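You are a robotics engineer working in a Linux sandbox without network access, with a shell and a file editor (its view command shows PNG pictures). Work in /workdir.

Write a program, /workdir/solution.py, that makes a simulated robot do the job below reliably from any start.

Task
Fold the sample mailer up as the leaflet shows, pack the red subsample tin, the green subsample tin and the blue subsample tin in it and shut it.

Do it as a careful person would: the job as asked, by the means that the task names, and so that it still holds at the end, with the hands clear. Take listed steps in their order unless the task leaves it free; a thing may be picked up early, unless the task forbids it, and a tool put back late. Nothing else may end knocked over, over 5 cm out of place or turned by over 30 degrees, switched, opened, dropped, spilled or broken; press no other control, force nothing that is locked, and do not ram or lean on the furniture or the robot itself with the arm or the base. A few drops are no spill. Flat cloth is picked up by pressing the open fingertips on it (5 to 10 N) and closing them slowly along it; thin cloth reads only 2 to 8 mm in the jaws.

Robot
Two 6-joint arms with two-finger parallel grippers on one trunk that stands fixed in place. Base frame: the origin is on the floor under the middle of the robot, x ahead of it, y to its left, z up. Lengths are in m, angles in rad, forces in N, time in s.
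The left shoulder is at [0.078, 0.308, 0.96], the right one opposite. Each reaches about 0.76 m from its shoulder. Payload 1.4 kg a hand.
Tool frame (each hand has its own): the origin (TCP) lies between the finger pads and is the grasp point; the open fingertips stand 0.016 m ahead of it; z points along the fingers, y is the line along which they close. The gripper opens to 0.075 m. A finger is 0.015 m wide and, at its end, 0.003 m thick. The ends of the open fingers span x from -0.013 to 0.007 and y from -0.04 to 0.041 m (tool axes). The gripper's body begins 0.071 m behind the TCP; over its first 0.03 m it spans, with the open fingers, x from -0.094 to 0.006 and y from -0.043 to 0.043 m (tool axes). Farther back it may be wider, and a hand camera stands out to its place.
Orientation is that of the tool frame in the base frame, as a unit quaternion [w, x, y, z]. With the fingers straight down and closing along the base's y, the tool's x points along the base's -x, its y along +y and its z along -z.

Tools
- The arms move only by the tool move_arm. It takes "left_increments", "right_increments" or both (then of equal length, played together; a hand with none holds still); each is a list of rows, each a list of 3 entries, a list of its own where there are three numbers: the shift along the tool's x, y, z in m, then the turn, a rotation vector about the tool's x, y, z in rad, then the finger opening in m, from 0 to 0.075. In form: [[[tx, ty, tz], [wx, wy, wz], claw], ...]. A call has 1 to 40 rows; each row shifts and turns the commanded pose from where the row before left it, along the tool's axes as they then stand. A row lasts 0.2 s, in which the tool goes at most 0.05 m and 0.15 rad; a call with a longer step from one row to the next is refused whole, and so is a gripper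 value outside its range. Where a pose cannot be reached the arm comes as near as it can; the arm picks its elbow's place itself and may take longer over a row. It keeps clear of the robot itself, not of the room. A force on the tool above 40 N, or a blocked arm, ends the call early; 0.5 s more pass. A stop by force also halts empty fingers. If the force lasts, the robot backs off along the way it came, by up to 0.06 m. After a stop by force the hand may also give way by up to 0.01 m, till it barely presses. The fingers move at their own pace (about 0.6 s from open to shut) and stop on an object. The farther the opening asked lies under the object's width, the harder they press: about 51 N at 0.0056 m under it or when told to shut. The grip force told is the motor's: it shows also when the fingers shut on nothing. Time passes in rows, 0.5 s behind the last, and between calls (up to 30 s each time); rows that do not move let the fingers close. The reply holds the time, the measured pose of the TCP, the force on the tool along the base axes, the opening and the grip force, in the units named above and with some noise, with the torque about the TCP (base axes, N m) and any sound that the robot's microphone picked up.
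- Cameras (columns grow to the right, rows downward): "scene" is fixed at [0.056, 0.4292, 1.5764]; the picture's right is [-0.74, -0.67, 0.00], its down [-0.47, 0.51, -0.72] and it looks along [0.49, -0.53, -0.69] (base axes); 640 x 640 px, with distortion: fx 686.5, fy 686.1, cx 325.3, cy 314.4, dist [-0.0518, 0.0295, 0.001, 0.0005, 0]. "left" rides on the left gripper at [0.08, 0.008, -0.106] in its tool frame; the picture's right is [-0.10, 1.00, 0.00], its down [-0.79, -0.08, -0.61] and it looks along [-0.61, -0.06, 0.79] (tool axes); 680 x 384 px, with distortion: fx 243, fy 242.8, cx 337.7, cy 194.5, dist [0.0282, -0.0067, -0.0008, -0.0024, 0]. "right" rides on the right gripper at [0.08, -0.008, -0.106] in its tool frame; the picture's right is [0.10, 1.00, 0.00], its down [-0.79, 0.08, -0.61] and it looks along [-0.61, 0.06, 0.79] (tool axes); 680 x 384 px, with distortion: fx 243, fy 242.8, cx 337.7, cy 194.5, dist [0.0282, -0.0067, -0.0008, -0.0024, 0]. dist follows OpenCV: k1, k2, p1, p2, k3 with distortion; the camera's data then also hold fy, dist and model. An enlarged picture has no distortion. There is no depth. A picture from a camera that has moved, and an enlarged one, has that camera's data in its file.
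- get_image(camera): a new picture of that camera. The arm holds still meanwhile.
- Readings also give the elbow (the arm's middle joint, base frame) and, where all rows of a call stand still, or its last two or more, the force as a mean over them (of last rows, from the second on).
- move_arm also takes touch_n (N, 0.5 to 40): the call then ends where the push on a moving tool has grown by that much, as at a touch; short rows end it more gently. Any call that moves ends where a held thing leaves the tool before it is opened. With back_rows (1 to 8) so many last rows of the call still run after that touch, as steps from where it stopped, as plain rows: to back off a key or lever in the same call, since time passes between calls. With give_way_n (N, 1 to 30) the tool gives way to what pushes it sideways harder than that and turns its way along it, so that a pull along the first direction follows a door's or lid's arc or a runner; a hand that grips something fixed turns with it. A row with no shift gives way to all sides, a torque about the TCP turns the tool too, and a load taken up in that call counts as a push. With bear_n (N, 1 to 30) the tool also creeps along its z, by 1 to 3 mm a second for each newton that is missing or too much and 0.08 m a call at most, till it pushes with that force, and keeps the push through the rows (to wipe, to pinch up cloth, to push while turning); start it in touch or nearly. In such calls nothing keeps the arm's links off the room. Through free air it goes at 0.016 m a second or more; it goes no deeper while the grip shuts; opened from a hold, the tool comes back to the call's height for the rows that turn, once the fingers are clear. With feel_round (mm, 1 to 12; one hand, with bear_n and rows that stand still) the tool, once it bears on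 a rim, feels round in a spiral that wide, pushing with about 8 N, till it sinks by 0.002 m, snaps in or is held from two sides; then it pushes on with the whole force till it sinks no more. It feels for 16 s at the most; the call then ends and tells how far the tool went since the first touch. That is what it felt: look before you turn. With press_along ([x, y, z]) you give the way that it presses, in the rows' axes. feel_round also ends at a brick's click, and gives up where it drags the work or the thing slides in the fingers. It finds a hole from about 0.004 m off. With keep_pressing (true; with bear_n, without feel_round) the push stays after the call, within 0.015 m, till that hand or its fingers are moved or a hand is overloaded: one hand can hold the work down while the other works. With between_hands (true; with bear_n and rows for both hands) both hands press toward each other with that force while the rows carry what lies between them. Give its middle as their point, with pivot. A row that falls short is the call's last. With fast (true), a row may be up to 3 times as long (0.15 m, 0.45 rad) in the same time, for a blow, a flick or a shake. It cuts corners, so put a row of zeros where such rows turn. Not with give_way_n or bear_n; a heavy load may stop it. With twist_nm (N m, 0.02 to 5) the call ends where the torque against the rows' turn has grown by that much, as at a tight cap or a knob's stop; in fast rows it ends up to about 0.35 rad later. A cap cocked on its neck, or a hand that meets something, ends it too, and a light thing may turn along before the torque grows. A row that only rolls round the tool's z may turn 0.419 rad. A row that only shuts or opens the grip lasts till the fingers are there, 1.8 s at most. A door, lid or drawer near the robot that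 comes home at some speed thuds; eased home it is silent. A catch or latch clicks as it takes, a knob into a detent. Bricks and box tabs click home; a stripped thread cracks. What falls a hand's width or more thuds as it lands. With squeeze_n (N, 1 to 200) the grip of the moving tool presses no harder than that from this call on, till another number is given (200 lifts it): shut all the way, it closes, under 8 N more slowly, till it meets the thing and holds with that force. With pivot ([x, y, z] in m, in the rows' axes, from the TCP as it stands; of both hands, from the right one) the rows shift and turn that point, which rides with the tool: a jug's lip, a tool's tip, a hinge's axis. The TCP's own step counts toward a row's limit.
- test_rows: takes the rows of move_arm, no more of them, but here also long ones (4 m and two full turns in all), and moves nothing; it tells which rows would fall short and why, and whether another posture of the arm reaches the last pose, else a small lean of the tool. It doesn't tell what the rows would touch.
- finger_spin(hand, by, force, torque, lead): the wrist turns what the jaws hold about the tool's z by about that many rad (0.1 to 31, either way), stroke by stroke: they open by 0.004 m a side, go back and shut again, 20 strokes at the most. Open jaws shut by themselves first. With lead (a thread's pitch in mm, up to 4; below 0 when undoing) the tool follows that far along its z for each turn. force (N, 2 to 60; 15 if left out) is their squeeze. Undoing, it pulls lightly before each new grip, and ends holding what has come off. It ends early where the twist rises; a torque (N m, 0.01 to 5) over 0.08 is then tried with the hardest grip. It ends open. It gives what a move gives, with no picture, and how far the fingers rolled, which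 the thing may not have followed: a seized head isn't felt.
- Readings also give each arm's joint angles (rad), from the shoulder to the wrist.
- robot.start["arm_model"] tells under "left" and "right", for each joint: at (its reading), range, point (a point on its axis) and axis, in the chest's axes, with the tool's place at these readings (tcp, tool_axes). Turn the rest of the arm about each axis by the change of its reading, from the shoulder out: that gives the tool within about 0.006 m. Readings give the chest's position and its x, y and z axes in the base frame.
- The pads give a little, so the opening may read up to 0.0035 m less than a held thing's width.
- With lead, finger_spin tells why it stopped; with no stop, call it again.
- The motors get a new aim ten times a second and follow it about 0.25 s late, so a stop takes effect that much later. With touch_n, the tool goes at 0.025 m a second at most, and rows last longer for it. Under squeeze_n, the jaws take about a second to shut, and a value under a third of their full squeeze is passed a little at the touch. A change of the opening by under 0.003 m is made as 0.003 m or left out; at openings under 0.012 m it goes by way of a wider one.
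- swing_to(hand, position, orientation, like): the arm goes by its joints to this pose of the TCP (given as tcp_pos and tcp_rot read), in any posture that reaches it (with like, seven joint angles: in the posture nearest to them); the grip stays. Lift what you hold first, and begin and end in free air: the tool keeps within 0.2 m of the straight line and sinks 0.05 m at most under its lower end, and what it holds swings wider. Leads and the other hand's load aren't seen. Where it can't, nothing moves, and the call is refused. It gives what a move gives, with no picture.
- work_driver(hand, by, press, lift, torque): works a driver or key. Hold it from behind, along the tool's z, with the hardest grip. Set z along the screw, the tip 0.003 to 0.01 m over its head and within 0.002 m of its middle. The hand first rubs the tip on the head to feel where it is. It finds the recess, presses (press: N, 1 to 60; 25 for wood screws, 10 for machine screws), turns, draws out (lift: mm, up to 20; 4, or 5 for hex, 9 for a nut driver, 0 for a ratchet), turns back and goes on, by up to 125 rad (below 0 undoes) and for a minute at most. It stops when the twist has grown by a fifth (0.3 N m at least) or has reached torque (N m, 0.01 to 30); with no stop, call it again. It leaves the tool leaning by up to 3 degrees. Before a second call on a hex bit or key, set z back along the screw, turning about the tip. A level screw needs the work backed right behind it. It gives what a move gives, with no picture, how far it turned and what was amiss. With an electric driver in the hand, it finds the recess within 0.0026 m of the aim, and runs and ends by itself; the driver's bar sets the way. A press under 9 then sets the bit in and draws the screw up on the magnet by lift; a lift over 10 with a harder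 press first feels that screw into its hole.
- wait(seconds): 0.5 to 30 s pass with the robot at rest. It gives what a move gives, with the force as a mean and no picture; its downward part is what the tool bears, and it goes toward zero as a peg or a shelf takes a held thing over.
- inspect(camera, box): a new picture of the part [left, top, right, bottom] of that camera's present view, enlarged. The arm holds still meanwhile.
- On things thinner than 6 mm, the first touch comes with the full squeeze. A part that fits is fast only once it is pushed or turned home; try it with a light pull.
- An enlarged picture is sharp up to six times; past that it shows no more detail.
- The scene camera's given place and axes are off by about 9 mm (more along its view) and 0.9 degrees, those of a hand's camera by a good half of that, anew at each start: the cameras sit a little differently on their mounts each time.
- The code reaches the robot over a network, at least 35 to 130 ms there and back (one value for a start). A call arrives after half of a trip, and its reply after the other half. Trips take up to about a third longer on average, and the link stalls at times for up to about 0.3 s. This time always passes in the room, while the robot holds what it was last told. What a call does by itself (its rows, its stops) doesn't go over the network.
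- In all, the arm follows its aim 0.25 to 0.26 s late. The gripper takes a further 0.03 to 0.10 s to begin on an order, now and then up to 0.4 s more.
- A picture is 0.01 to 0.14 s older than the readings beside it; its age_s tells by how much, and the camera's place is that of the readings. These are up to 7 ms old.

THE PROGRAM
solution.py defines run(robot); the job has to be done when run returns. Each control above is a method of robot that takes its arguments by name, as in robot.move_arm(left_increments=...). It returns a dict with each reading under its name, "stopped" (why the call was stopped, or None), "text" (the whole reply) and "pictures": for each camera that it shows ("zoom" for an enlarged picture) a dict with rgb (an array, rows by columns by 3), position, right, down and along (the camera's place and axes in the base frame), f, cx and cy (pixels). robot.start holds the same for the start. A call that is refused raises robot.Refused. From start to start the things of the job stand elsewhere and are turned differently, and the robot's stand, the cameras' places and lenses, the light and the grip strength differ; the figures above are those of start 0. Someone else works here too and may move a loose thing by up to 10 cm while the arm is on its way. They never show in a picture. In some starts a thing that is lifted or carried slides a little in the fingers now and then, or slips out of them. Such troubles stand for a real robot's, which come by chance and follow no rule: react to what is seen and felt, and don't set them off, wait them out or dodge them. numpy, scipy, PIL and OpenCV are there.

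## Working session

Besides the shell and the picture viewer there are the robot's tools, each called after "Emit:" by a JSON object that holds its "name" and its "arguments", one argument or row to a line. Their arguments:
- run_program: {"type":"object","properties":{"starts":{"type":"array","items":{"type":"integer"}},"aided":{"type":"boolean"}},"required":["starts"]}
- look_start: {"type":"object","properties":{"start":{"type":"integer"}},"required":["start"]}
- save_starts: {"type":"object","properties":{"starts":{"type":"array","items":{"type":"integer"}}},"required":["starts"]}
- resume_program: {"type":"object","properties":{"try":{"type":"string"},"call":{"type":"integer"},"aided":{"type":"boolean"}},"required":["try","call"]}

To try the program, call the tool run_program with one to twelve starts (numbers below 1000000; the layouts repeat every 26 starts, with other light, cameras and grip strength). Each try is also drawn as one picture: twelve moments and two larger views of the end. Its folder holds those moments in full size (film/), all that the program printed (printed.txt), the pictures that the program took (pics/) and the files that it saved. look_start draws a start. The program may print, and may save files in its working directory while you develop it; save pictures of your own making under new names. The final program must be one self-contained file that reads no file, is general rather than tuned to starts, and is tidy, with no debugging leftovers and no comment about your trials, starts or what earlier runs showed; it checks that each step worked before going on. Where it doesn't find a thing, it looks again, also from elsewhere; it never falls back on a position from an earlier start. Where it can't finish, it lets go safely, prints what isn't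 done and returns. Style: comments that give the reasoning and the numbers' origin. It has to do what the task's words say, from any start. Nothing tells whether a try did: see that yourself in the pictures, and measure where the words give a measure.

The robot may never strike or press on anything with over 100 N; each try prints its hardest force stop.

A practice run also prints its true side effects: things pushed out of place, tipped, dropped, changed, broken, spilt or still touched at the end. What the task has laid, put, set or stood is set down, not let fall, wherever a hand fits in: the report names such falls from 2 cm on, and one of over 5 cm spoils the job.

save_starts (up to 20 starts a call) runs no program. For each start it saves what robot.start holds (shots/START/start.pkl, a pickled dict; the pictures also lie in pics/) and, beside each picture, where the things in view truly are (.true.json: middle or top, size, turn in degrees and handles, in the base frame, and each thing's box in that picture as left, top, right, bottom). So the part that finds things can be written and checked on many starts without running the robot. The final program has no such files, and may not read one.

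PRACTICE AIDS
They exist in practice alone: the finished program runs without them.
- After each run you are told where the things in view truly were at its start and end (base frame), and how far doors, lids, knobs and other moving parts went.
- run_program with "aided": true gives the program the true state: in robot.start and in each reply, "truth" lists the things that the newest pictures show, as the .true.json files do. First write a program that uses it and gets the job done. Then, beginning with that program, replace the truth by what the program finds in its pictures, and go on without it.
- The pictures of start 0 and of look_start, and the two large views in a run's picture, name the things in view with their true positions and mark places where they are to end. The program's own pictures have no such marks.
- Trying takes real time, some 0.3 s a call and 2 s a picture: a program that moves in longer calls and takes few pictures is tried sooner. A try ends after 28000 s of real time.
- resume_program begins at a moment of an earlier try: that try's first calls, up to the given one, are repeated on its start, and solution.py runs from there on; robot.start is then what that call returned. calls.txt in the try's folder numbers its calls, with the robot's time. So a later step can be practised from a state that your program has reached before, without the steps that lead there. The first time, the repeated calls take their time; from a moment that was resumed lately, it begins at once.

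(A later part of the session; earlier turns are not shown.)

```bash
cd /workdir && cat src/b_cal.py
```

```text
# ---------------------------------------------------------------- pictures

class View:
    """A picture with its camera's place and axes (columns: right, down, along)."""

    def __init__(self, picture):
        self.picture, self.size = picture, np.array(picture["rgb"].shape[1::-1])
        self.place = np.array(picture["position"], float)
        self.axes = Rotation.from_matrix(np.array([picture[k] for k in ("right", "down", "along")]).T).as_matrix()

    def project(self, points, place=None, axes=None):
        """Pixels of points, and whether the picture shows them."""
        pic = self.picture
        local = (points - (self.place if place is None else place)) @ (self.axes if axes is None else axes)
        depth = np.maximum(local[..., 2], 0.2 * np.linalg.norm(local, axis=-1))     # what lies behind goes far aside
        x, y = local[..., 0] / depth, local[..., 1] / depth
        if "dist" in pic:
            k1, k2, p1, p2, k3 = pic["dist"]
            r2 = np.minimum(x * x + y * y, 3)       # the lens model holds to the picture's corners only
            gain = 1 + r2 * (k1 + r2 * (k2 + r2 * k3))
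            x, y = x * gain + 2 * p1 * x * y + p2 * (r2 + 2 * x * x), y * gain + p1 * (r2 + 2 * y * y) + 2 * p2 * x * y
        pixels = np.stack([pic["cx"] + pic["f"] * x, pic["cy"] + pic.get("fy", pic["f"]) * y], -1)
        return pixels, ((pixels > 3) & (pixels < self.size - 4)).all(-1)

    def rays(self, pixels):
        """The directions in which pixels look, scaled to a depth of 1."""
        pic = self.picture
        lens = np.array([[pic["f"], 0, pic["cx"]], [0, pic.get("fy", pic["f"]), pic["cy"]], [0, 0, 1]])
        flat = cv2.undistortPoints(np.r_[pixels, [[0.0, 0.0]]][:, None], lens, np.array(pic.get("dist", [0.0] * 4)))
        return np.c_[flat[:-1, 0], np.ones(len(pixels))] @ self.axes.T

    def box_round(self, points):
        """The part of the picture, of its own shape and at least a fifth as wide, that frames these points."""
        pixels = np.clip(self.project(points.reshape(-1, 3))[0], 0, self.size)
        first, last = pixels.min(0), pixels.max(0)
        half = np.clip(((last - first) / self.size).max() + 0.04, 0.2, 0.99) * self.size / 2
        middle = np.clip((first + last) / 2, half, self.size - 1 - half)
        return np.r_[middle - half, middle + half].astype(int).tolist()

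    def colours(self):
        """The picture with its grain smoothed away."""
        return cv2.GaussianBlur(self.picture["rgb"].astype(np.float32), (0, 0), 0.7)

    def sample(self, pixels):
        pixels = pixels.astype(np.float32)
        return cv2.remap(self.colours(), pixels[..., 0], pixels[..., 1], cv2.INTER_LINEAR, borderMode=cv2.BORDER_REPLICATE)


# Straight cut edges of the flat blank's right half (mm), card on their left hand.
FLAT_EDGES = [[(10.7, -109.3), (90, -109.3)],
              [(91, -107.3), (112.5, -105.7), (136.7, -91.5), (136.7, -58.5)],
              [(137, -52.7), (151.8, -52.7)], [(153, -48.5), (213.7, -46), (213.7, -10)],
              [(213.7, 10), (213.7, 46), (153, 48.5)], [(151.8, 52.7), (137, 52.7)],
              [(136.7, 58.5), (136.7, 91.5), (112.5, 105.7), (100, 106.6)],
              [(106.4, 123.6), (115.4, 132.1), (130.2, 154.2), (130.2, 185.7), (83, 201.7)],
              [(76.7, 210), (76.7, 238)], [(55, 260), (0, 260)],
              [(84, -11), (84, 11)], [(88.7, 11), (88.7, -11)]]
CARD = 0.0028       # thickness of the card (m)


def edge_points(lines, spacing=4.0):
    """Points along polylines and their mirror images, with the outward normals (mm)."""
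    points, normals = [], []
    for line in lines:
        for a, b in zip(np.array(line[:-1], float), np.array(line[1:], float)):
            length, along = np.linalg.norm(b - a), unit(b - a)
            count = max(1, int((length - 3) / spacing))
            for share in (np.arange(count) + 0.5) / count:
                points.append(a + along * (1.5 + share * (length - 3)))
                normals.append((along[1], -along[0]))
    return [np.r_[a, np.array(a) * [-1, 1]] for a in (points, normals)]


def locate_camera(view, centre, yaw, guess):
    """Correct a camera's pose until the flat blank's edges lie on those in its picture.

    Returns the shift and turn, their information matrix and the count of edge points that agree.
    """
    points, normals = edge_points(FLAT_EDGES)
    frame = rot("z", yaw)
    points = np.c_[points / 1000, np.full(len(points), CARD)] @ frame.T + centre
    normals = np.c_[normals, np.zeros(len(normals))] @ frame.T
    x = guess.copy()
    prior = np.diag(np.r_[[0.02] * 3, [0.08] * 3] ** -2.0)

    def shown(where, x):
        return view.project(where, view.place + x[:3], turn(x[3:]) @ view.axes)

    for reach in (24, 16, 10, 6, 4, 3, 3):
        # Where the cut face shows, the edge is as vague as that face is wide.
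        sight = view.place + x[:3] - points
        face = np.clip((sight * normals).sum(1) / sight[:, 2], 0, 9)
        where = points - np.outer(face > 0, UP * CARD / 2)
        pixels, good = shown(where, x)
        tangent = unit(shown(where + 1e-4 * np.cross(UP, normals), x)[0] - pixels + 1e-12)
        across = tangent[:, ::-1] * [1, -1]
        scale = ((shown(where + 1e-3 * normals, x)[0] - pixels) * across).sum(1)
        across *= np.sign(scale)[:, None]
        offsets = np.arange(-reach - 2, reach + 2.01, 0.5)
        colour = view.sample(pixels[:, None] + offsets[:, None] * across[:, None])
        bright, brown = colour.sum(2), colour[..., 0] - colour[..., 2]
        hand = (bright < 150) & (brown < 0.07 * bright + 3)
        hand = cv2.dilate(hand.astype(np.uint8), np.ones((1, 11))) > 0
        fall = (brown[:, :-4] - brown[:, 4:]) * ~hand[:, 2:-2] * (brown > 0.1 * bright)[:, :-4]
        fall = fall * np.exp(-0.5 * (offsets[2:-2] / (1.2 * reach)) ** 2)
        peak, each = fall[:, 1:-1].argmax(1) + 1, np.arange(len(fall))
        a, b, c = (fall[each, peak + i] for i in (-1, 0, 1))
        found = offsets[2:-2][peak] + 0.25 * (a - c) / np.minimum(a - 2 * b + c, -1e-6)
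        good &= (b > 10) & (b >= a) & (b >= c)
        jacobian = np.stack([((shown(where, x + d)[0] - pixels) * across).sum(1) for d in np.eye(6) * 1e-5], 1) / 1e-5
        sigma = np.hypot(0.3, 0.7 * face * np.abs(scale))
        coarse, change = reach / 4 * (reach > 3), np.zeros(6)
        for _ in range(8):
            miss = found - jacobian @ change
            weight = 0.3 * good / (sigma ** 2 + coarse ** 2 / 2) / (1 + (miss / np.hypot(2 * sigma, coarse)) ** 2) ** 2
            information = jacobian.T @ (jacobian * weight[:, None])
            change = np.linalg.solve(information + prior, jacobian.T @ (weight * found) - prior @ x)
        x += change
    return x, information + prior, int((good & (np.abs(found - jacobian @ change) < 2.5 * sigma)).sum())


class Sight:
    """A hand camera's picture with the state of its arm."""

    def __init__(self, arm, picture, read_pose, hulls=()):
        self.arm, self.q = arm, arm.q_read + arm.bend(arm.q_read) - arm.cal[:6]
        self.view, (tcp, axes) = View(picture), read_pose
        self.mount = axes.T @ (self.view.place - tcp) - [0, 0, TIP], axes.T @ self.view.axes
        self.update()
        self.free = np.ones(self.view.size[::-1], np.uint8)     # where these convex hulls hide nothing
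        for hull in hulls:
            cv2.fillConvexPoly(self.free, cv2.convexHull(self.view.project(hull)[0].astype(np.int32)), 0)

    def update(self):
        """Put the view where the arm's present calibration says it was."""
        cal = self.arm.cal
        self.tip, axes = self.arm.place(self.q + cal[:6])
        self.view.place = self.tip + axes @ (self.mount[0] + cal[6:9])
        self.view.axes = axes @ turn(cal[9:12]) @ self.mount[1]


def calibration_slopes(arm, q, mount):
    """How the camera's pose, taken about the fingertips, changes with the 18 calibration values."""
    tcp, axes, jacobian, _ = arm.chain(q)
    slopes = np.zeros((6, 18))
    slopes[:, :6] = jacobian
    slopes[:3, :6] -= skew(TIP * axes[:, 2]) @ jacobian[3:]
    slopes[:3, 6:9] = slopes[3:, 9:12] = axes
    slopes[:3, 9:12] = skew(axes @ mount) @ axes
    slopes[:3, 12:15] = slopes[3:, 15:] = np.eye(3)
    slopes[:3, 15:] = -skew(tcp + TIP * axes[:, 2] - arm.foot)
    return slopes


POSE_NOISE = np.r_[[0.0005] * 3, [0.0017] * 3]      # what the arm model leaves unexplained (m, rad)


def calibrate(arms, batches):
    """Fit both arms' calibration and the blank's poses to camera poses measured against the blank.

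    Each batch is a dict of the blank's centre and yaw while it lay still, and the sights of it.
    """
    size = 36 + 3 * len(batches)
    prior = np.r_[CAL_SPREAD, CAL_SPREAD, [0.05, 0.05, 0.2] * len(batches)] ** -2.0
    for _ in range(6):
        normal = np.diag(prior)
        right_side = -prior * np.r_[arms["left"].cal, arms["right"].cal, np.zeros(size - 36)]
        for number, batch in enumerate(batches):
            frame = rot("z", batch["yaw"])
            for sight in batch["sights"]:
                sight.update()
                arm, lever = sight.arm, sight.tip - sight.view.place
                spin = rotvec(frame @ sight.seen[1] @ sight.view.axes.T)
                miss = np.r_[frame @ sight.seen[0] + batch["centre"] - sight.view.place + np.cross(spin, lever), spin]
                slopes = np.zeros((6, size))
                first = 18 * HANDS.index(arm.hand)
                slopes[:, first:first + 18] = calibration_slopes(arm, sight.q + arm.cal[:6], sight.mount[0])
                first = 36 + 3 * number
                slopes[0, first] = slopes[1, first + 1] = slopes[5, first + 2] = -1
                slopes[:3, first + 2] = -np.cross(UP, sight.tip - batch["centre"])
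                carry = np.block([[np.eye(3), -skew(lever)], [np.zeros((3, 3)), np.eye(3)]])
                weight = np.linalg.inv(carry @ sight.spread @ carry.T + np.diag(POSE_NOISE ** 2))
                sight.miss = math.sqrt(miss @ weight @ miss / 6)
                weight /= 1 + (sight.miss / 3) ** 2
                normal += slopes.T @ weight @ slopes
                right_side += slopes.T @ weight @ miss
        change = np.linalg.solve(normal, right_side)
        arms["left"].cal += change[:18]
        arms["right"].cal += change[18:36]
        for batch, (dx, dy, spin) in zip(batches, change[36:].reshape(-1, 3)):
            batch["centre"] = batch["centre"] + [dx, dy, 0]
            batch["yaw"] += math.degrees(spin)
    for arm in arms.values():
        arm.tip, arm.axes = arm.place(arm.q_read + arm.bend(arm.q_read))
        arm.aim = Aim(*arm.place(arm.q + arm.bend(arm.q)), arm.aim.opening)


def measure_against_blank(sight, blank, rough):
    """Measure where a camera is against the flat blank, which it seems to see at the rough pose.

    Returns where the blank lies if the camera is as reckoned, or None if its outline is not found.
    """
    view, spin = sight.view, rot("z", blank.yaw - rough.yaw)
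    guess = np.r_[blank.centre + spin @ (view.place - rough.centre) - view.place, rotvec(spin)]
    # What seems a shift of the blank is as likely a tilt of the camera.
    ray = rough.at(*MIDDLE) - view.place
    guesses = guess, np.r_[0, 0, 0, np.cross(unit(ray), unit(blank.at(*MIDDLE) - view.place))], np.zeros(6)
    x, information, count = max((locate_camera(view, blank.centre, blank.yaw, guess) for guess in guesses),
                                key=lambda fit: fit[2])
    if count < 70:
        return None
    sight.seen = blank.axes.T @ (view.place + x[:3] - blank.centre), blank.axes.T @ turn(x[3:]) @ view.axes
    sight.spread = np.linalg.inv(information)
    return view.place - view.axes @ sight.seen[1].T @ sight.seen[0]


CAMERA_AT = np.array([0.08, 0, -0.122])     # the hand camera, from the fingertips, in tool axes (m)
CAMERA_LOOKS = np.array([-0.61, 0, 0.79])


def calibration_aims(arm, target, count, taken, lowest):
    """Poses that look at the target and between them tell most about the arm's calibration."""
    random = np.random.default_rng(len(taken))
    candidates = []
    for _ in range(600):
        axes = (rot("x", arm.side * random.uniform(-10, 45)) @ rot("y", random.uniform(-35, 25))
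                @ rot("z", arm.side * random.uniform(-50, 120)) @ DOWN)
        looks = axes @ CAMERA_LOOKS
        if looks[2] > -0.5:
            continue
        camera = target + np.r_[random.uniform(-0.09, 0.09, 2), 0] - looks * random.uniform(0.2, 0.36)
        aim = Aim(camera - axes @ CAMERA_AT, axes, 0.0)
        # Stay ahead of the robot's own shelf, above the tins and on this arm's side.
        if not (TABLE + lowest < aim.tip[2] < TABLE + lowest + 0.1 and camera[2] > TABLE + 0.1
                and camera[0] > 0.25 and aim.tip[0] > 0.25 and arm.side * aim.tip[1] < 0.08
                and max(camera[1], aim.tip[1]) < 0.34):
            continue
        try:
            q = arm.posture(aim, arm.q, 0.12, lean=0.5)
        except OutOfReach:
            continue
        candidates.append((aim, q, calibration_slopes(arm, q, CAMERA_AT) / POSE_NOISE[:, None]))
        if len(candidates) == 60:
            break
    known = np.diag(CAL_SPREAD ** -2.0)
    for q in taken:
        slopes = calibration_slopes(arm, q, CAMERA_AT) / POSE_NOISE[:, None]
        known += slopes.T @ slopes
    chosen = []
    while candidates and len(chosen) < count:
        chosen.append(candidates.pop(int(np.argmax([np.linalg.slogdet(known + s.T @ s)[1] for _, _, s in candidates]))))
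        known += chosen[-1][2].T @ chosen[-1][2]
    return [aim for aim, q, _ in sorted(chosen, key=lambda candidate: arm.side * -candidate[1][5])]
```

```bash
cd /workdir && cat src/f_job.py
```

```text
# ---------------------------------------------------------------- the job

TRIES = 10                  # so often a step is tried: a tin may slip out time and again
SLOTS = (-46, 0, 46)        # where the tins stand along the box (mm)


def in_work_room(home, point):
    """Whether a tin at this point would be in the way of the flat blank or of a hand working low beside it."""
    u, v, _ = home.flat("base", point)
    return abs(u) < 175 and v < 295 or abs(u) < 205 and v < 230 or abs(u) < 335 and v < 125


class Job(Folder):
    def __init__(self, robot):
        super().__init__(robot)
        self.flat_home = None   # where the blank is to lie
        self.tins = {}          # colour: where it stands
        self.batches = []       # calibration pictures
        self.tuned = False
        self.table = None       # what else stands on the table
        self.tries = Counter()  # how often each step has been tried

    # -- finding things

    def viewpoints(self):
        """Take the hands to the places from which they see the table, one at each turn: their
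        stations, then high over their sides, then leaning forward, and last looking into the box."""
        self.stand_back(*HANDS)
        yield
        for aim in (lambda side: Aim([0.36, -0.3 * side, TABLE + 0.2], DOWN, 0.075),
                    lambda side: Aim([0.41, -0.3 * side, TABLE + 0.2], rot("y", -25) @ DOWN, 0.075),
                    lambda side: Aim(self.home.at(side * 170, -10, 160), self.home.hand(side * 90, side * 10), 0.075)):
            self.rig.travel({hand: aim(arm.side) for hand, arm in self.arms.items()}, hold=1)
            yield

    def survey(self):
        """Find the blank, calibrate the arms roughly against it, and choose where to fold it."""
        sights = [self.see(hand) for hand in HANDS]
        for _ in self.viewpoints():
            sights += [self.see(hand) for hand in HANDS]
            self.mailer = find_flat(map(self.evidence, sights), self.home, 0.3, 180)
            if self.mailer:
                break
        else:
            raise Trouble("the flat mailer is not seen")
        self.calibrate(4)
        for sight in sights:
            sight.update()
        sights += self.batches[-1]["sights"]
        self.find_tins()
        self.table = TableMap(map(self.evidence, sights), self.mailer, self.tins.values())
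        self.edge = front_edge(map(self.evidence, sights))
        # The arms work best on a mailer 0.42 m out, but its base has to lie on the table.
        self.home = Mailer([max(0.42, self.edge + 0.058), -0.03, TABLE], -96 if self.edge < 0.36 else -92)
        # While it is flat, it may have to stay nearer, for the leaflet. And a finger that closes on
        # the front wall's edge must not catch the table's edge just before it.
        for nearer in (0, -10, 10, 20, 30, 40, 45):
            self.flat_home = Mailer(self.home.centre - [nearer / 1000, 0, 0], self.home.yaw)
            if (not -0.008 < self.flat_home.at(35, -109.3, 0)[0] - self.edge < 0.022
                    and all(self.table.bare(self.flat_home.at(u, v, 0), 0.018) for u, v in ((-62, 250), (0, 254), (62, 250)))):
                break

    def calibrate(self, count):
        """Calibrate both arms from pictures of the flat blank, so many for each hand."""
        blank, batch = self.mailer, dict(centre=self.mailer.centre, yaw=self.mailer.yaw, sights=[])

        def take(hand):
            sight = self.see(hand)
            seen = measure_against_blank(sight, blank, find_flat([self.evidence(sight)], blank, 0.1, 15) or blank)
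            batch["sights"] += [sight] * (seen is not None)
            return seen

        def from_stations():
            self.rig.travel({hand: self.station(hand) for hand in HANDS}, hold=4)     # a picture is older than its readings
            return [take(hand) for hand in HANDS]

        before = from_stations()
        for hand, arm in self.arms.items():
            taken = [sight.q for past in self.batches for sight in past["sights"] if sight.arm is arm]
            self.rig.travel({OTHER[hand]: Aim([0.32, 0.36 * arm.side, 0.92], DOWN, 0.0)})
            for aim in calibration_aims(arm, blank.at(*MIDDLE), count, taken, 0.06):
                self.rig.travel({hand: aim}, hold=4)
                take(hand)
        moved = [np.linalg.norm(a - b) for a, b in zip(before, from_stations()) if a is not None and b is not None]
        if min(moved, default=1) > 0.005 or any(sum(sight.arm is arm for sight in batch["sights"]) < count
                                                for arm in self.arms.values()):
            raise Trouble("the blank did not lie still to be measured")
        self.batches.append(batch)
        calibrate(self.arms, self.batches)
        for batch in self.batches:      # a sound picture misses by 2 of its spreads at most
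            batch["sights"] = [sight for sight in batch["sights"] if sight.miss < 5]
        calibrate(self.arms, self.batches)
        self.mailer = Mailer(batch["centre"], batch["yaw"])
        self.grey = {hand: table_tint([sight.view for sight in batch["sights"] if sight.arm.hand == hand]) for hand in HANDS}

    def tune(self):
        self.calibrate(6)
        self.tuned = True
        self.find_tins()

    def tin_at(self, colour, hand, guess):
        """Where an enlarged picture shows a tin near the guess, and how surely. A whole ring scores 0.8
        and more. A part of one, which a loop of cord may be too, counts as much where the tin was expected."""
        point, plain = tin_near(self.evidence(self.see(hand, round_tin(guess))), colour, guess)
        return plain + 0.18 * (colour in self.tins and np.linalg.norm(point - self.tins[colour]) < 0.03), point

    def find_tins(self, colours=COLOURS):
        """Try every patch of a tin's colour, those seen from nearest first."""
        best = {colour: (0, None) for colour in colours}
        for _ in self.viewpoints():
            seen = {hand: self.evidence(self.see(hand)) for hand in HANDS}
            for colour in colours:
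                guesses = [(hand, guess) for hand in HANDS for guess in tin_guesses(seen[hand], colour)[:3]]
                for hand, guess in sorted(guesses, key=lambda pair: np.linalg.norm(seen[pair[0]].view.place - pair[1])):
                    if best[colour][0] < 0.8:
                        found = self.tin_at(colour, hand, guess + CARD * UP * self.in_box(guess))
                        best[colour] = max(best[colour], found, key=lambda each: each[0])
            if min(sure for sure, _ in best.values()) >= 0.8:
                break
        for colour, (sure, point) in best.items():
            if sure < 0.62:
                raise Trouble(f"the {colour} tin is not seen")
            self.tins[colour] = point

    def find_mailer(self):
        for _ in self.viewpoints():
            with suppress(Trouble):
                return self.look(stay=HANDS)
        raise Trouble("the mailer is not seen")

    def look_round(self):
        self.look()
        self.find_tins()

    # -- setting out

    def way_home(self):
        """The poses through which the blank is slid. A long turn is made near the table's edge, clear of the leaflet."""
        if abs(wrap(self.flat_home.yaw - self.mailer.yaw)) < 25:
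            return [self.flat_home]
        middle = np.r_[self.edge + 0.15, self.flat_home.at(*MIDDLE)[1:]]
        ends = [Mailer(middle - rot("z", yaw) @ MIDDLE / 1000, yaw) for yaw in (self.mailer.yaw, self.flat_home.yaw)]
        return ends[int(np.linalg.norm(self.mailer.at(*MIDDLE) - middle) < 0.03):] + [self.flat_home]

    def at_home(self, leeway=1):
        u, v, _ = self.flat_home.flat("base", self.mailer.centre)
        return max(abs(u) / 15, abs(v) / 7, abs(wrap(self.mailer.yaw - self.flat_home.yaw)) / 2.5) < leeway

    def slide_home(self):
        for _ in range(4):
            if not self.at_home():
                self.slide(self.way_home()[0])

    def in_the_way(self, point):
        poses = [self.mailer] + self.way_home()
        swept = np.concatenate([a.toward(b, share).corners() for a, b in zip(poses, poses[1:])
                                for share in np.linspace(0, 1, 12)])
        hull = cv2.convexHull((swept[:, :2] * 1000).astype(np.float32))
        return in_work_room(self.home, point) or cv2.pointPolygonTest(hull, tuple(point[:2] * 1000), True) > -36

    # -- tins

    def hand_for(self, point):
        return "left" if point[1] > self.home.centre[1] else "right"

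    def tin_grip(self, hand, point, least=6):
        """The aim that grips a tin, leaning toward the shoulder no more than the reach asks for, and that lean."""
        arm = self.arms[hand]
        for lean in range(least, 47, 4):    # at more than 46 degrees the camera would meet the table
            axes = arm.leaning_back(point, lean)
            grip = Aim(np.r_[point[:2], TABLE + 0.01] + 0.003 * axes[:, 2], axes, 0.072)
            if arm.reaches([grip.shifted(0.04 * UP), grip], elbow=0.8):
                return grip, lean
        return None, 90

    def drag_tin(self, colour, hand, touch, way, way_in, way_out):
        """Press the shut fingertips on a tin's lid and slide it along."""
        self.stand_back(OTHER[hand])
        self.rig.travel({hand: way_in[0]})
        self.rig.move({hand: [*way_in[1:], touch.shifted(0.006 * UP)]})
        self.rig.settle(hand)
        self.rig.move({hand: [touch, touch.but(push=-5 * UP)]}, step=0.005)
        self.rig.follow(hand, [touch.shifted(way).but(push=-5 * UP + 1.5 * unit(way))], most=3, within=0.003, step=0.008)
        self.rig.move({hand: [touch.shifted(way), touch.shifted(way + 0.01 * UP), *way_out]})
        self.tins[colour] = self.tins[colour] + way
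        self.look_round()

    def draw_in(self, colour, hand):
        """Fetch a tin that stands too far to be gripped. With its camera aside the hand can lean further."""
        arm, point = self.arms[hand], self.tins[colour]
        inward = (arm.foot - point) * [1, 1, 0]
        way = inward * (1 - 0.635 / np.linalg.norm(inward))
        stretches = ((46, 0), (52, 0), (58, 0), (58, 0.006), (64, 0.006), (64, 0.012), (70, 0.014))
        for elbow, (lean, short) in [(0.75, each) for each in stretches] + [(0, stretches[-1])]:
            touch = Aim(point + short * unit(inward) + (TIN_TOP + 0.002) * UP,
                        arm.leaning_back(point, lean) @ rot("z", -arm.side * 90), 0)
            above = touch.shifted(0.025 * UP + 0.02 * unit(inward))
            if arm.reaches([above, touch], 0.045, elbow):
                clear = touch.shifted(0.05 * UP + way)
                return self.drag_tin(colour, hand, touch, way, [clear, above], [clear])
        raise Trouble(f"the {colour} tin stands out of reach")

    def draw_clear(self, colour, hand):
        """Fetch a tin that has fallen too close to the box to be gripped."""
        mailer, side, point = self.mailer, self.arms[hand].side, self.tins[colour]
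        u, v, _ = mailer.flat("base", point)
        touch = Aim(point + (TIN_TOP + 0.002) * UP, mailer.hand(0, side * 38), 0)
        way = mailer.at(side * 205, np.clip(v, -20, 100), 0) - point
        self.drag_tin(colour, hand, touch, way, [touch.shifted(way + 0.05 * UP), touch.shifted(0.02 * UP)],
                      [touch.shifted(way + 0.05 * UP)])

    def seat_tin(self, colour, hand):
        """Slide a tin that is in the box, but not in a slot, to the nearest free one."""
        mailer, side, point = self.mailer, self.arms[hand].side, self.tins[colour]
        u, _, _ = mailer.flat("base", point)
        way = mailer.at(self.eased(min(self.free_slots(), key=lambda slot: abs(slot - u))), 2, 2.8) - point
        touch = Aim(point + (TIN_TOP + 0.001) * UP, mailer.hand(side * 90, side * 12), 0)
        outside = touch.but(tip=mailer.at(side * 190, -25, 95))
        self.drag_tin(colour, hand, touch, way, [outside, touch.shifted(0.06 * UP), touch.shifted(0.02 * UP)],
                      [touch.shifted(way + 0.06 * UP), outside])

    def pick_tin(self, colour, least_lean=6):
        """Grip a tin. It may have been moved, so the hand looks again from just above it."""
        point = self.tins[colour]
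        hand = self.hand_for(point)
        arm, (grip, lean) = self.arms[hand], self.tin_grip(hand, point, least_lean)
        if grip is None:
            raise Trouble(f"the {colour} tin stands out of reach")
        self.stand_back(OTHER[hand])
        self.rig.travel({hand: grip.shifted(0.04 * UP)})
        self.rig.settle(hand)
        sure, seen = self.tin_at(colour, hand, point)
        if sure < 0.8 or np.linalg.norm(seen - point) > 0.015:
            raise Trouble(f"the {colour} tin is not where it was")
        self.tins[colour], grip = seen, grip.shifted(seen - point)
        self.rig.move({hand: [grip.shifted(0.025 * UP), grip.shifted(0.008 * UP)]}, step=0.015)
        self.rig.settle(hand)
        self.rig.move({hand: grip}, step=0.004)
        self.rig.settle(hand)
        self.rig.jaws(hand, 0.046, 1)
        self.rig.jaws(hand, 0, 4, squeeze_n=30)
        if not 0.036 < arm.width < 0.045:
            raise Trouble(f"the {colour} tin is not in the fingers")
        return hand, grip.but(opening=0), lean

    def carry(self, hand, path, **options):
        """Take a held tin along a path. After a stop it goes on, unless the tin has slipped out."""
        arm = self.arms[hand]
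        for _ in range(4):
            try:
                stop = self.rig.move({hand: path}, **options)
            except Trouble as trouble:
                stop = trouble
            if arm.width < 0.036:
                raise Trouble("a tin slipped out of the fingers")
            if not stop:
                return
            path = path[int(np.argmin([np.linalg.norm(aim.tip - arm.tip) for aim in path])):]
        raise Trouble("a tin cannot be carried on")

    def spare_spot(self, colour):
        """The nearest bare spot of the table that is out of the way and in easy reach."""
        point = self.tins[colour]
        hand = self.hand_for(point)
        spots = [np.array([x, y, TABLE]) for x in np.arange(self.edge + 0.06, 0.66, 0.02)
                 for y in np.arange(-0.52, 0.37, 0.02)]
        for spot in sorted(spots, key=lambda spot: np.linalg.norm(spot - point)):
            if (self.hand_for(spot) == hand and np.linalg.norm((spot - self.arms[hand].foot)[:2]) < 0.56
                    and all(np.linalg.norm(spot - tin) > 0.085 for other, tin in self.tins.items() if other != colour)
                    and not any(self.in_the_way(spot + [dx, dy, 0]) for dx in (-0.01, 0.01) for dy in (-0.01, 0.01))
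                    and self.table.bare(spot, 0.045)):
                return spot
        raise Trouble(f"there is no room to put the {colour} tin aside")

    def well_placed(self, colour):
        point = self.tins[colour]
        return not self.in_the_way(point) and self.tin_grip(self.hand_for(point), point)[1] <= 26

    def put_aside(self, colour):
        hand = self.hand_for(self.tins[colour])
        if self.tin_grip(hand, self.tins[colour])[0] is None:
            return self.draw_in(colour, hand)
        spot = self.spare_spot(colour)
        hand, grip, lean = self.pick_tin(colour, self.tin_grip(self.hand_for(spot), spot)[1])
        down = Aim(grip.tip + spot - self.tins[colour], self.arms[hand].leaning_back(spot, lean), 0)
        self.carry(hand, [grip.shifted(0.028 * UP), down.shifted(0.028 * UP)])
        self.carry(hand, [down.shifted(0.008 * UP), down], step=0.005)
        self.rig.jaws(hand, 0.06, 2, squeeze_n=200)
        self.rig.move({hand: down.but(opening=0.065).shifted(0.045 * UP)})
        self.tins[colour] = spot
        self.find_tins([colour])

    def in_box(self, point):
        u, v, _ = self.mailer.flat("base", point)
        return bool(self.latched) and abs(u) < 85 and abs(v) < 48

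    def packed(self, colour):
        """Whether a tin stands in a slot, where the wings and the tuck flap pass it."""
        u, v, _ = self.mailer.flat("base", self.tins[colour])
        return self.in_box(self.tins[colour]) and min(abs(u - slot) for slot in SLOTS) < 7 and v > -14

    def room(self, u):
        """How far a place along the box is from the packed tins, up to the slots' pitch (mm)."""
        return min([abs(u - self.mailer.flat("base", self.tins[colour])[0]) for colour in COLOURS if self.packed(colour)]
                   + [SLOTS[-1]])

    def free_slots(self):
        return [slot for slot in SLOTS if self.room(slot) > 21]

    def eased(self, slot):
        """A slot's place, shifted off the neighbours that crowd it."""
        return max(range(slot - 4, slot + 5), key=lambda u: self.room(u) - 0.1 * abs(u - slot))

    def pack(self, colour):
        """Do what brings a tin nearer to its place in the box."""
        self.let_go()
        point = self.tins[colour]
        hand, (u, v, _) = self.hand_for(point), self.mailer.flat("base", point)
        if np.linalg.norm(self.mailer.centre - self.home.centre) > 0.03 or abs(self.mailer.yaw - self.home.yaw) > 8:
            self.hold_wall(self.hand_for(self.mailer.centre))
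            self.let_go()
            self.find_tins()
        elif self.in_box(point):
            self.seat_tin(colour, hand)
        elif abs(u) < 170 and v < 130:
            self.draw_clear(colour, hand)
        elif self.tin_grip(hand, point)[1] > 26:
            self.put_aside(colour)
        else:
            self.set_in(colour)

    def set_in(self, colour):
        """Set a tin down in the box. Each hand fills its slots from the farthest, so no tin passes over another."""
        hand, grip, lean = self.pick_tin(colour)
        arm = self.arms[hand]
        mailer, side = self.look(stay=[hand]), arm.side
        waiting = sum(not self.packed(other) and self.hand_for(point) == hand for other, point in self.tins.items())
        slot = self.eased(self.free_slots()[::-side][:waiting][-1])
        axes = mailer.hand(side * 90, side * lean)

        def over(u, v, z, opening=0.0):
            return Aim(mailer.at(u, v, z + 10) + 0.003 * axes[:, 2], axes, opening)

        # Round the lid's wing before the hand turns, and low for as long as can be, lest the tin slip out.
        u, v, _ = mailer.flat("base", grip.tip)
        way = [mailer.at(side * max(side * u, 225), v, 42), mailer.at(side * 225, -30, 42)]
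        self.carry(hand, [grip.shifted(0.032 * UP), *(Aim(tip, arm.leaning_back(tip, lean), 0) for tip in way),
                          over(side * 195, -25, 48), over(side * 160, -20, 86), over(slot, -10, 80), over(slot, -4, 45),
                          over(slot, 0, 27)])
        self.rig.settle(hand)
        for z in (10, 3.5):
            self.carry(hand, [over(slot, 0, z)], step=0.008)
            self.rig.settle(hand)
        self.rig.jaws(hand, 0.047, 2, squeeze_n=200)
        self.rig.move({hand: [over(slot, 0, 30, 0.047), over(slot, -10, 74, 0.047), over(side * 190, -25, 95, 0.05)]})
        self.tins[colour] = mailer.at(slot, 0, 2.8)
        self.look_round()

    # -- the whole job

    def stages(self):
        """Per stage its steps: what is to be done, whether it is, and the move that does it."""
        def past(name, degrees):
            return lambda: self.mailer.angles[name] >= degrees

        def step(what, done, move, *arguments):
            return what, done, lambda: move(*arguments)

        def once(what, move, *arguments, done=lambda: True):
            return step(what, lambda: self.tries[what] and done(), move, *arguments)

        def tipped(hand):
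            return lambda: self.mailer.rolled(hand) >= 7

        def ear_steps(hand, walls=("back", "front"), degrees=68):
            # Once the side wall stands, it keeps the ears in.
            return [step(f"fold the {hand} {wall} ear in",
                         lambda name=f"{hand} {wall} ear": past(name, degrees)() or past(f"{hand} outer", 38)(),
                         self.fold_ear, hand, wall) for wall in walls]

        def side_steps(hand):
            return ear_steps(hand, degrees=55) + [
                step(f"raise the {hand} side wall", past(f"{hand} outer", 38), self.raise_side, hand),
                step("stand the back wall up", lambda: self.latched or past("back", 81)(), self.poke_back, hand),
                step(f"roll the {hand} inner wall down till it clicks", lambda: hand in self.latched, self.roll_side, hand)]

        def wing_steps(hand):
            return [step(f"crease the {hand} wing", past(f"{hand} wing", 40), self.crack_wing, hand),
                    step(f"fold the {hand} wing in", past(f"{hand} wing", 91), self.fold_wing, hand)]

        def back_wall_up():
            # With its ears folded it can no longer be overbent, so a first result under 84 degrees is bettered.
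            return past("back", 90 - 6 * self.tries["raise the back wall"])()

        return [
            [step("find the mailer and the tins", lambda: self.edge is not None, self.survey)],
            [*(step(f"put the {colour} tin aside", lambda colour=colour: self.well_placed(colour), self.put_aside, colour)
               for colour in COLOURS),
             step("slide the blank within reach", self.at_home, self.slide_home),
             step("calibrate the arms", lambda: self.tuned, self.tune)],
            [step("slide the blank back", lambda: self.at_home(3), self.slide_home),
             *(step(f"crease the {hand} side flap", tipped(hand), self.pry_side, hand) for hand in HANDS)],
            [step("crease the front wall", past("front", 4), self.pry_front),
             step("crease the back wall", past("back", 20), self.crack_back),
             step("raise the front wall", past("front", 40), self.raise_front),
             step("raise the back wall", back_wall_up, self.raise_back)],
            ear_steps("right"), ear_steps("left"), side_steps("left"), side_steps("right"),
            [step("open the lid wide", lambda: self.mailer.angles["lid"] < -10, self.bend_lid_back, "right"),
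             *(once(f"press the {hand} wall's top flat", self.press_rim, hand) for hand in HANDS)],
            [step(f"pack the {colour} tin", lambda colour=colour: self.packed(colour), self.pack, colour)
             for colour in COLOURS],
            wing_steps("right"), wing_steps("left"),
            [step("fold the tuck flap", past("tuck", 40), self.crack_tuck, "left")],
            # By itself the lid rests at 52 degrees at most: lower down, its hidden tuck flap is holding it.
            [step("crease the lid", past("lid", 26), self.crease_lid),
             step("put the tuck flap inside the front wall", past("lid", 58), self.tuck_in),
             once("press the lid shut", self.press_lid, done=past("lid", 87))]]

    def work_through(self, steps):
        """Do the first step that is not done, and look again, till all are done."""
        while True:
            what, _, move = next((step for step in steps if not step[1]()), (None,) * 3)
            if what is None:
                return
            if self.tries[what] == TRIES:
                raise Trouble(f"cannot {what}")
            self.tries[what] += 1
            self.attempt(what, move)

    def attempt(self, what, move):
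        """Make a move. After a mishap let go, and find again whatever may have been shifted."""
        try:
            move()
        except (Trouble, self.robot.Refused):
            self.make_safe()
            if self.edge is not None:
                self.insist(self.find_mailer)
            if "tin" in what.split():
                self.insist(self.find_tins)

    def insist(self, search):
        """A search that fails, or whose hands are stopped on their way, is made up to three times."""
        for _ in range(2):
            with suppress(Trouble, self.robot.Refused):
                return search()
            self.back_off()
        return search()

    def make_safe(self):
        """Set down a tin that is still in the fingers, and take both hands off the work."""
        for hand, arm in self.arms.items():
            if arm.aim.opening == 0 and 0.036 < arm.width < 0.045:
                with suppress(Trouble, self.robot.Refused):
                    self.rig.move({hand: arm.aim.but(tip=[*arm.aim.tip[:2], TABLE + 0.012])}, step=0.01, touch_n=10)
        self.back_off()


def run(robot):
    job = Job(robot)
    stages = job.stages()
    for number, steps in enumerate(stages):
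        try:
            job.work_through(steps)
        except (Trouble, robot.Refused) as trouble:
            job.make_safe()
            with suppress(Trouble, robot.Refused):
                job.stand_back(*HANDS)
            undone = [what for what, done, _ in steps if not done()]
            undone += [what for later in stages[number + 1:] for what, _, _ in later]
            print(f"Stopped: {trouble}. Not done: {'; '.join(dict.fromkeys(undone))}.")
            return
    print("The mailer is folded, packed and shut.")
```

```bash
cd /workdir && cat src/dev.py; head -60 runs/132_start68/log.txt | cut -c1-250
```

```text
import pickle, json, os, glob, time, traceback, sys
MOCK=os.getcwd().startswith('/tmp/mock')
def log(*a):
    with open('log.txt','a') as f: print(*a,file=f)
def things(rep):
    t=rep.get('truth') or []
    return t if isinstance(t, list) else t['things']
SHORT={'fw':'front','bw':'back','l':'lid','tf':'tuck'}
for _h in HANDS: SHORT.update({_h[0]+k:_h+' '+v for k,v in dict(fe='front ear',be='back ear',ow='outer',wt='top',iw='inner',lw='wing').items()})
LONG={v:k for k,v in SHORT.items()}
def truth_mailer(ts):
    T={t['name']:t for t in ts}
    if 'sample mailer' not in T: return None
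    t=T['sample mailer']; c=np.array(t['centre']); yaw=t['yaw']; ys=[]
    for n,x in T.items():
        if n.endswith(('outer wall','front wall','back wall')):
            a=x['axis']; ys.append(math.degrees(math.atan2(a[1],a[0])))
    if ys: yaw=yaw+np.clip(np.mean([(y-yaw+45)%90-45 for y in ys]),-.5,.5)
    c[2]=TABLE
    return c,yaw,t.get('tilt') or 0
def truth_angles(ts): return {SHORT[''.join(w[0] for w in t['name'].split()[2:])]:t['now'] for t in ts if 'now' in t and t['name'].startswith('sample mailer')}
class Tap:
    LIM=32
    def __init__(s,robot,n=0): s._r=robot; s.n=n; s.start=robot.start; s.Refused=robot.Refused; s.shots=[]; s.pics=0; s.last=robot.start; s.clock=0
    def __getattr__(s,name):
        f=getattr(s._r,name)
        def call(**kw):
            s.n+=1; r=s.last=f(**kw); s.clock=r.get('time',s.clock)
            if name=='wait' and 'steady_sight' in [f.name for f in traceback.extract_stack()]: log('   sway')
            if name in('inspect','get_image'): s.shots=s.shots[-1:]+[r]; s.pics+=1
            if r.get('heard'): log('  SOUND',s.n,str(r['heard'])[:60])
            if r.get('stopped'): log('  STOP',s.n,r['stopped'].replace('stopped in ','').replace('the force on the tool passed its limit','force')[:45])
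            for h in HANDS:
                F=np.array(r.get(h+'_ft_force',[0]))
                if name=='move_arm' and np.linalg.norm(F)>Tap.LIM: log('   F',s.n,h[0],np.round(F).astype(int))
            for key in r:
                if "out of reach" in key: log("  FAR",s.n,key[:200],str(r[key])[:200])
                if not key.startswith(("left","right","stopped","text","time","chest","heard","truth","pictures","arm_model","taken","stops so far")) and "times;" not in key: log("  KEY",s.n,key[:60],str(r[key])[:100])
            return r
        return call
class Halt(Exception): pass
EDGES=[.385,.34,.29,.29,.24,.29,.335,.29,.29,.34,.29,.29,.24,.24,.34,.29,.29,.39,.29,.29,.245,.295,.24,.24,.34,.34]
MOVES=[]
_send=Rig.send; _move=Rig.move
def _logged(self,paths,**kw):
    q0={h:self.arms[h].q.copy() for h in paths}; r=_move(self,paths,**kw)
    if not MOCK:
        st=[f.name for f in traceback.extract_stack()][-3:-1]
        for h in paths:
            A=self.arms[h]; MOVES.append(dict(h=h,call=self.robot.n,by=st,kw=kw,q0=q0[h],q=A.q,err=A.q_read-A.q,lead=A.lead,play=A.play,tip=A.tip-A.aim.tip,push=A.aim.push,extra=A.extra,stop=r,at=A.aim.tip,F=A.force))
    return r
Rig.move=_logged
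_settle=Rig.settle
def _settled(self,*hands):
    e0={h:self.arms[h].tip-self.arms[h].aim.tip for h in hands}; _settle(self,*hands)
    for h in hands*(not MOCK):
        A=self.arms[h]; MOVES.append(dict(h=h,call=self.robot.n,by=[traceback.extract_stack()[-2].name,'settle'],kw={},before=e0[h],tip=A.tip-A.aim.tip,at=A.aim.tip,F=A.force,stop=None))
Rig.settle=_settled
class Dev(Job):
    STRICT=False; VISION=False
    def setup(s):
        s.data=[]; s.shift=(np.zeros(3),np.zeros(3),0.0); s.stage=0; s.what=''; s.said={}; s.saves=0
        ts=things(s.robot.start); s.n=s.layout=None; s.aided=bool(ts)
        if ts:
            c=truth_mailer(ts)[0]
            s.layout=min(range(26),key=lambda n:np.linalg.norm(np.array(json.load(open(f'/workdir/shots/{n}/pics/000_scene.true.json'))['things'][0]['centre'])-c))
            tins=[np.array(t['centre']) for t in ts if 'tin' in t['name']]; s.true_tins={c:np.r_[p[:2],TABLE] for c,p in zip(COLOURS,tins)}
    def mine(s,p): a,b,d=s.shift; return rot('z',d)@(np.array(p)-a)+b
    def true_now(s,views,guess):
        ts=[t for v in views for t in v.truth]; tm=truth_mailer(ts); ang=truth_angles(ts)
        m=Mailer(s.mine(tm[0]),tm[1]+s.shift[2],{**guess.angles,**ang}) if tm else guess.folded(ang)
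        if 'back' not in ang and 'lid' in ang:
            t=next(t for t in ts if t['name']=='sample mailer lid'); p=m.flat('base',s.mine(t['pivot']))
            ang['back']=math.degrees(math.atan2(p[2],p[1]-51.5)); m=m.folded(ang)
        return m,ang,tm
    def record(s,kind,views,**kw):
        if MOCK: return
        s.data.append(dict(kind=kind,what=s.what,call=s.robot.n,views=[(v.index,v.place,v.axes) for v in views],hands={h:(A.tip,A.axes,A.width) for h,A in s.arms.items()},holder=s.holder,latched=set(s.latched),**kw)); pickle.dump(s.data,open('data.pkl','wb'))
    def see(s,hand,points=None):
        x=super().see(hand,points); x.view.index=s.robot.pics-1; x.view.truth=things(s.robot.last); return x
    def measure(s,guess,expected):
        if MOCK:
            s.robot.pics+=2
            guess=s.robot._r.noisy(s,guess,expected)
            class F: x=0; mailer=lambda x:guess
            return F
        t=time.time(); n=s.robot.n; fit=super().measure(guess,expected); m=fit.mailer(fit.x); views=[x.view for x in fit.evidence]; pack=lambda m:(m.centre,m.yaw,m.angles); ag=fit.agreement(); bad=''
        if s.aided:
            T,ang,tm=s.true_now(views,m); s.record('look',views,guess=pack(guess),expected=expected,truth=pack(T),seen=list(ang),posed=tm is not None,tilt=tm and tm[2])
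            p=T.flat('base',m.centre); bad=' '.join(f'{LONG[k]}!{v:.0f}' for k,v in ang.items() if abs(v-m.angles[k])>7 and k in fit.names)+(f' !{p[0]:.0f},{p[1]:.0f}' if np.abs(p[:2]).max()>4.5 else '')+(f" t{tm[2]}" if tm and tm[2] and tm[2]>2 else '')
        else: s.record('look',views,guess=pack(guess),expected=expected,truth=pack(m),seen=[],posed=False,tilt=0)
        h=s.flat_home if s.stage<4 and s.flat_home else s.home; d=h.flat('base',m.centre); ch={k:v for k,v in m.angles.items() if abs(v-s.said.get(k,0))>4.5 or k in expected}; s.said.update(ch)
        log(f"   {s.robot.n} M{d[0]:.0f},{d[1]:.0f},{wrap(m.yaw-h.yaw):.0f}",' '.join(f'{LONG[k]}={v:.0f}' for k,v in ch.items()),bad,f'ag{ag:.2f}'*int(ag<.8),'WIDE'*(s.robot.n>n+2))
        return fit
    def survey(s):
        if not MOCK:
            super().survey(); log(f'   edge {s.edge:.3f} near {1000*(s.home.centre-s.flat_home.centre)[0]:.0f} blank',np.round(s.mailer.centre[:2],2),round(s.mailer.yaw)); return
        T=Mailer(*truth_mailer(things(s.robot.start))[:2]); G=globals(); G['find_flat']=lambda *a:T; G['front_edge']=lambda e:EDGES[s.layout]; G['TableMap']=lambda *a:s; super().survey()
    def calibrate(s,count):
        if MOCK:
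            for hand,arm in s.arms.items():
                s.rig.travel({OTHER[hand]: Aim([0.32, 0.36 * arm.side, 0.92], DOWN, 0.0)})
                aims=calibration_aims(arm,s.mailer.at(*MIDDLE),count,[],0.06) if s.robot._r.full else []
                if s.robot._r.full and len(aims)<count: print('few aims',hand,len(aims))
                for aim in aims: s.rig.travel({hand:aim})
            s.batches.append(dict(sights=[])); s.stand_back(*HANDS); return
        super().calibrate(count); b=s.batches[-1]; txt=''
        if s.aided:
            tm=truth_mailer([t for x in b['sights'] for t in x.view.truth]); s.shift=(tm[0],b['centre'],wrap(b['yaw']-tm[1])); txt=f"{np.round((b['centre']-tm[0])[:2]*1000)} {s.shift[2]:.1f}"
        log('   cal',txt,len(b['sights']),'/',2*count+4,'miss',f"{max(x.miss for x in b['sights']):.1f}")
        s.record('cal',[x.view for x in b['sights']],truth=(b['centre'],b['yaw']))
    def bare(s,spot,radius):
        return spot[0]+radius<{13:.645,20:.665,4:.685,12:.68,22:.67,23:.68}.get(s.layout,1) 
    def find_tins(s,colours=COLOURS):
        if MOCK: list(s.viewpoints()) if s.stage in(0,9) else 0; s.stand_back(*HANDS); s.tins={**s.true_tins,**s.tins}; return
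        n=s.robot.n; old=dict(s.tins); super().find_tins(colours)
        log(f'   tins({s.robot.n-n})',*[c[0]+(str(np.round((s.tins[c]-old[c])[:2]*1000).astype(int)) if c in old else str(np.round(s.tins[c][:2],2))) for c in colours],*([f'@{np.round(s.mailer.flat("base",s.tins[c])[:2]).astype(int)}' for c in colours if s.in_box(s.tins[c])]))
    def draw_in(s,colour,hand):
        log('   draw',colour); super().draw_in(colour,hand)
    def tin_at(s,colour,hand,guess):
        if MOCK: return 1,guess
        p=super().tin_at(colour,hand,guess)
        if guess[2]>TABLE+.01: log('   held',f'{p[0]:.2f}',np.round(s.mailer.axes.T@(p[1]-guess)*1000).astype(int)[:2])
        elif p[0]<.8: log('   no',colour,s.robot.n,f'{p[0]:.2f}')
        return p
    def pick_tin(s,colour,*a):
        hand,grip,lean=r=super().pick_tin(colour,*a); A=s.arms[hand]
        if not MOCK:
            ax=unit(A.axes[:,0]*[1,1,0]); log(f'   grip L{lean} tip{(A.tip-grip.tip)@ax*1000:.0f},{(A.tip-grip.tip)[2]*1000:.0f} w{A.width*1000:.1f}')
        return r
    def shot(s,camera):
        v=View(s.robot.get_image(camera=camera)['pictures'][camera]); v.truth=things(s.robot.last); return v
    def peek(s,camera='scene'):
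        s.mailer=s.true_now([s.shot(camera)],s.mailer)[0]; return s.mailer
    def trace(s,first=0,last=9999,cams=('scene','left','right')):
        move=s.rig.move; s.count=0; s.tm=s.mailer
        def traced(paths,**kw):
            r=move(paths,**kw); s.count+=1
            if first<=s.count<=last:
                m,ang,tm=s.true_now([s.shot(c) for c in cams],s.tm); d=s.mailer.flat('base',m.centre); ch={k:v for k,v in ang.items() if abs(v-s.tm.angles[k])>1.5}; s.tm=m
                log(f"#{s.count} L{traceback.extract_stack()[-2].name[:5]}",*[h[0]+str(np.round(s.mailer.axes.T@(s.arms[h].tip-s.arms[h].aim.tip)*1000).astype(int)).replace('  ',' ') for h in paths],f"M{d[0]:.0f},{d[1]:.0f},{wrap(m.yaw-s.mailer.yaw):.0f}"+(f" t{tm[2]}" if tm and tm[2] else ''),' '.join(f'{LONG[k]}={v:.0f}' for k,v in ch.items()))
            return r
        s.rig.move=traced; return s
    def save(s):
        if MOCK: return ''
        s.saves+=1; d={k:v for k,v in vars(s).items() if k not in('robot','rig','arms','data','batches','tm','table')}
        for k in('home','flat_home','mailer'): d[k]=d[k] and (d[k].centre,d[k].yaw,d[k].angles)
        if s.table and not os.path.exists('table.pkl'): pickle.dump(vars(s.table),open('table.pkl','wb'))
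        d['batches']=[dict(b,sights=[{**{k:v for k,v in vars(x).items() if k not in('arm','view','free')},'hand':x.arm.hand} for x in b['sights']]) for b in s.batches]
        pickle.dump(dict(job=d,calls=s.robot.n,clicks=s.rig.clicks,start={k:v for k,v in s.robot.start.items()},arms={h:{**vars(A),'aim':vars(A.aim)} for h,A in s.arms.items()}) if s.saves==1 or 1 else 0,open(f'state_{s.robot.n}.pkl','wb'))
    def attempt(s,what,move):
        s.save(); s.what=what; log(f"{s.robot.n} {what}")
        if MOCK: print(what) if s.robot._r.verbose else None
        try: move()
        except (Trouble,s.robot.Refused) as e:
            where=[f.name for f in traceback.extract_tb(e.__traceback__)][2:]
            log('  TROUBLE',s.robot.n,str(e)[:45],*[A.width for A in s.arms.values() if 'tin' in str(e)],'/'.join(where))
            if MOCK: raise
            if s.STRICT:
                s.edge and s.look(stay=HANDS); raise Halt
            def again(): raise Trouble('')
            Job.attempt(s,what,again)
    def go(s,last=99):
        t=time.time()
        try:
            for s.stage,steps in list(enumerate(s.stages()))[s.stage:last+1]: s.work_through(steps)
            s.save(); log('DONE')
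        except Halt: pass
        except Trouble as e:
            log('GIVEN UP',e)
            if MOCK: raise
        except Exception:
            log('CRASH',repr(sys.exc_info()[1])[:200],[(f.name,f.lineno) for f in traceback.extract_tb(sys.exc_info()[2])[-3:]])
            if MOCK: raise
        pickle.dump(MOVES,open('moves.pkl','wb'))
        import resource; log('MB',resource.getrusage(0).ru_maxrss//1000,'calls',s.robot.n,'pics',s.robot.pics,'time',round(s.robot.clock),'real',round(time.time()-t))
def begin(robot):
    Tap.now=Tap(robot); job=Dev(Tap.now); job.setup(); return job
def resume(robot,run,call=None):
    fs=glob.glob(f'/workdir/runs/{run}*/state_{call or "*"}.pkl')
    ds=(pickle.load(open(f,'rb')) for f in fs); here=np.r_[robot.start['left_tcp_pos'],robot.start['right_tcp_pos']]
    d=min(ds,key=lambda d:np.linalg.norm(np.r_[d['arms']['left']['read_pose'][0],d['arms']['right']['read_pose'][0]]-here))
    Tap.now=r=Tap(robot,d['calls']); r.start=d['start']; s=Dev(r); s.data=[]; vars(s).update(d['job']); s.tries=Counter(s.tries); s.rig.clicks=d['clicks']
    for k in('home','flat_home','mailer'): setattr(s,k,getattr(s,k) and Mailer(*getattr(s,k)))
    for h,v in d['arms'].items(): vars(s.arms[h]).update(v); s.arms[h].aim=Aim(**v['aim'])
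    for b in s.batches:
        for i,x in enumerate(b['sights']):
            y=b['sights'][i]=Sight.__new__(Sight); vars(y).update(x); y.arm=s.arms[x['hand']]; y.view=View(d['start']['pictures']['left'])
    s.aided=bool(things(robot.start)); s.grey=d['job'].get('grey',s.grey)
    for f in glob.glob(f'/workdir/runs/{run}*/table.pkl')[:1]: s.table=TableMap.__new__(TableMap); vars(s.table).update(pickle.load(open(f,'rb')))
    return s
0 find the mailer and the tins
  TROUBLE 21 the blank did not lie still to be measured survey/survey/calibrate/calibrate
21 find the mailer and the tins
  TROUBLE 41 the blank did not lie still to be measured survey/survey/calibrate/calibrate
41 find the mailer and the tins
  TROUBLE 61 the blank did not lie still to be measured survey/survey/calibrate/calibrate
61 find the mailer and the tins
  TROUBLE 81 the blank did not lie still to be measured survey/survey/calibrate/calibrate
81 find the mailer and the tins
  TROUBLE 101 the blank did not lie still to be measured survey/survey/calibrate/calibrate
101 find the mailer and the tins
  TROUBLE 121 the blank did not lie still to be measured survey/survey/calibrate/calibrate
121 find the mailer and the tins
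  TROUBLE 141 the blank did not lie still to be measured survey/survey/calibrate/calibrate
141 find the mailer and the tins
  TROUBLE 161 the blank did not lie still to be measured survey/survey/calibrate/calibrate
161 find the mailer and the tins
  TROUBLE 181 the blank did not lie still to be measured survey/survey/calibrate/calibrate
181 find the mailer and the tins
  TROUBLE 201 the blank did not lie still to be measured survey/survey/calibrate/calibrate
GIVEN UP cannot find the mailer and the tins
MB 142 calls 201 pics 120 time 296 real 214
```

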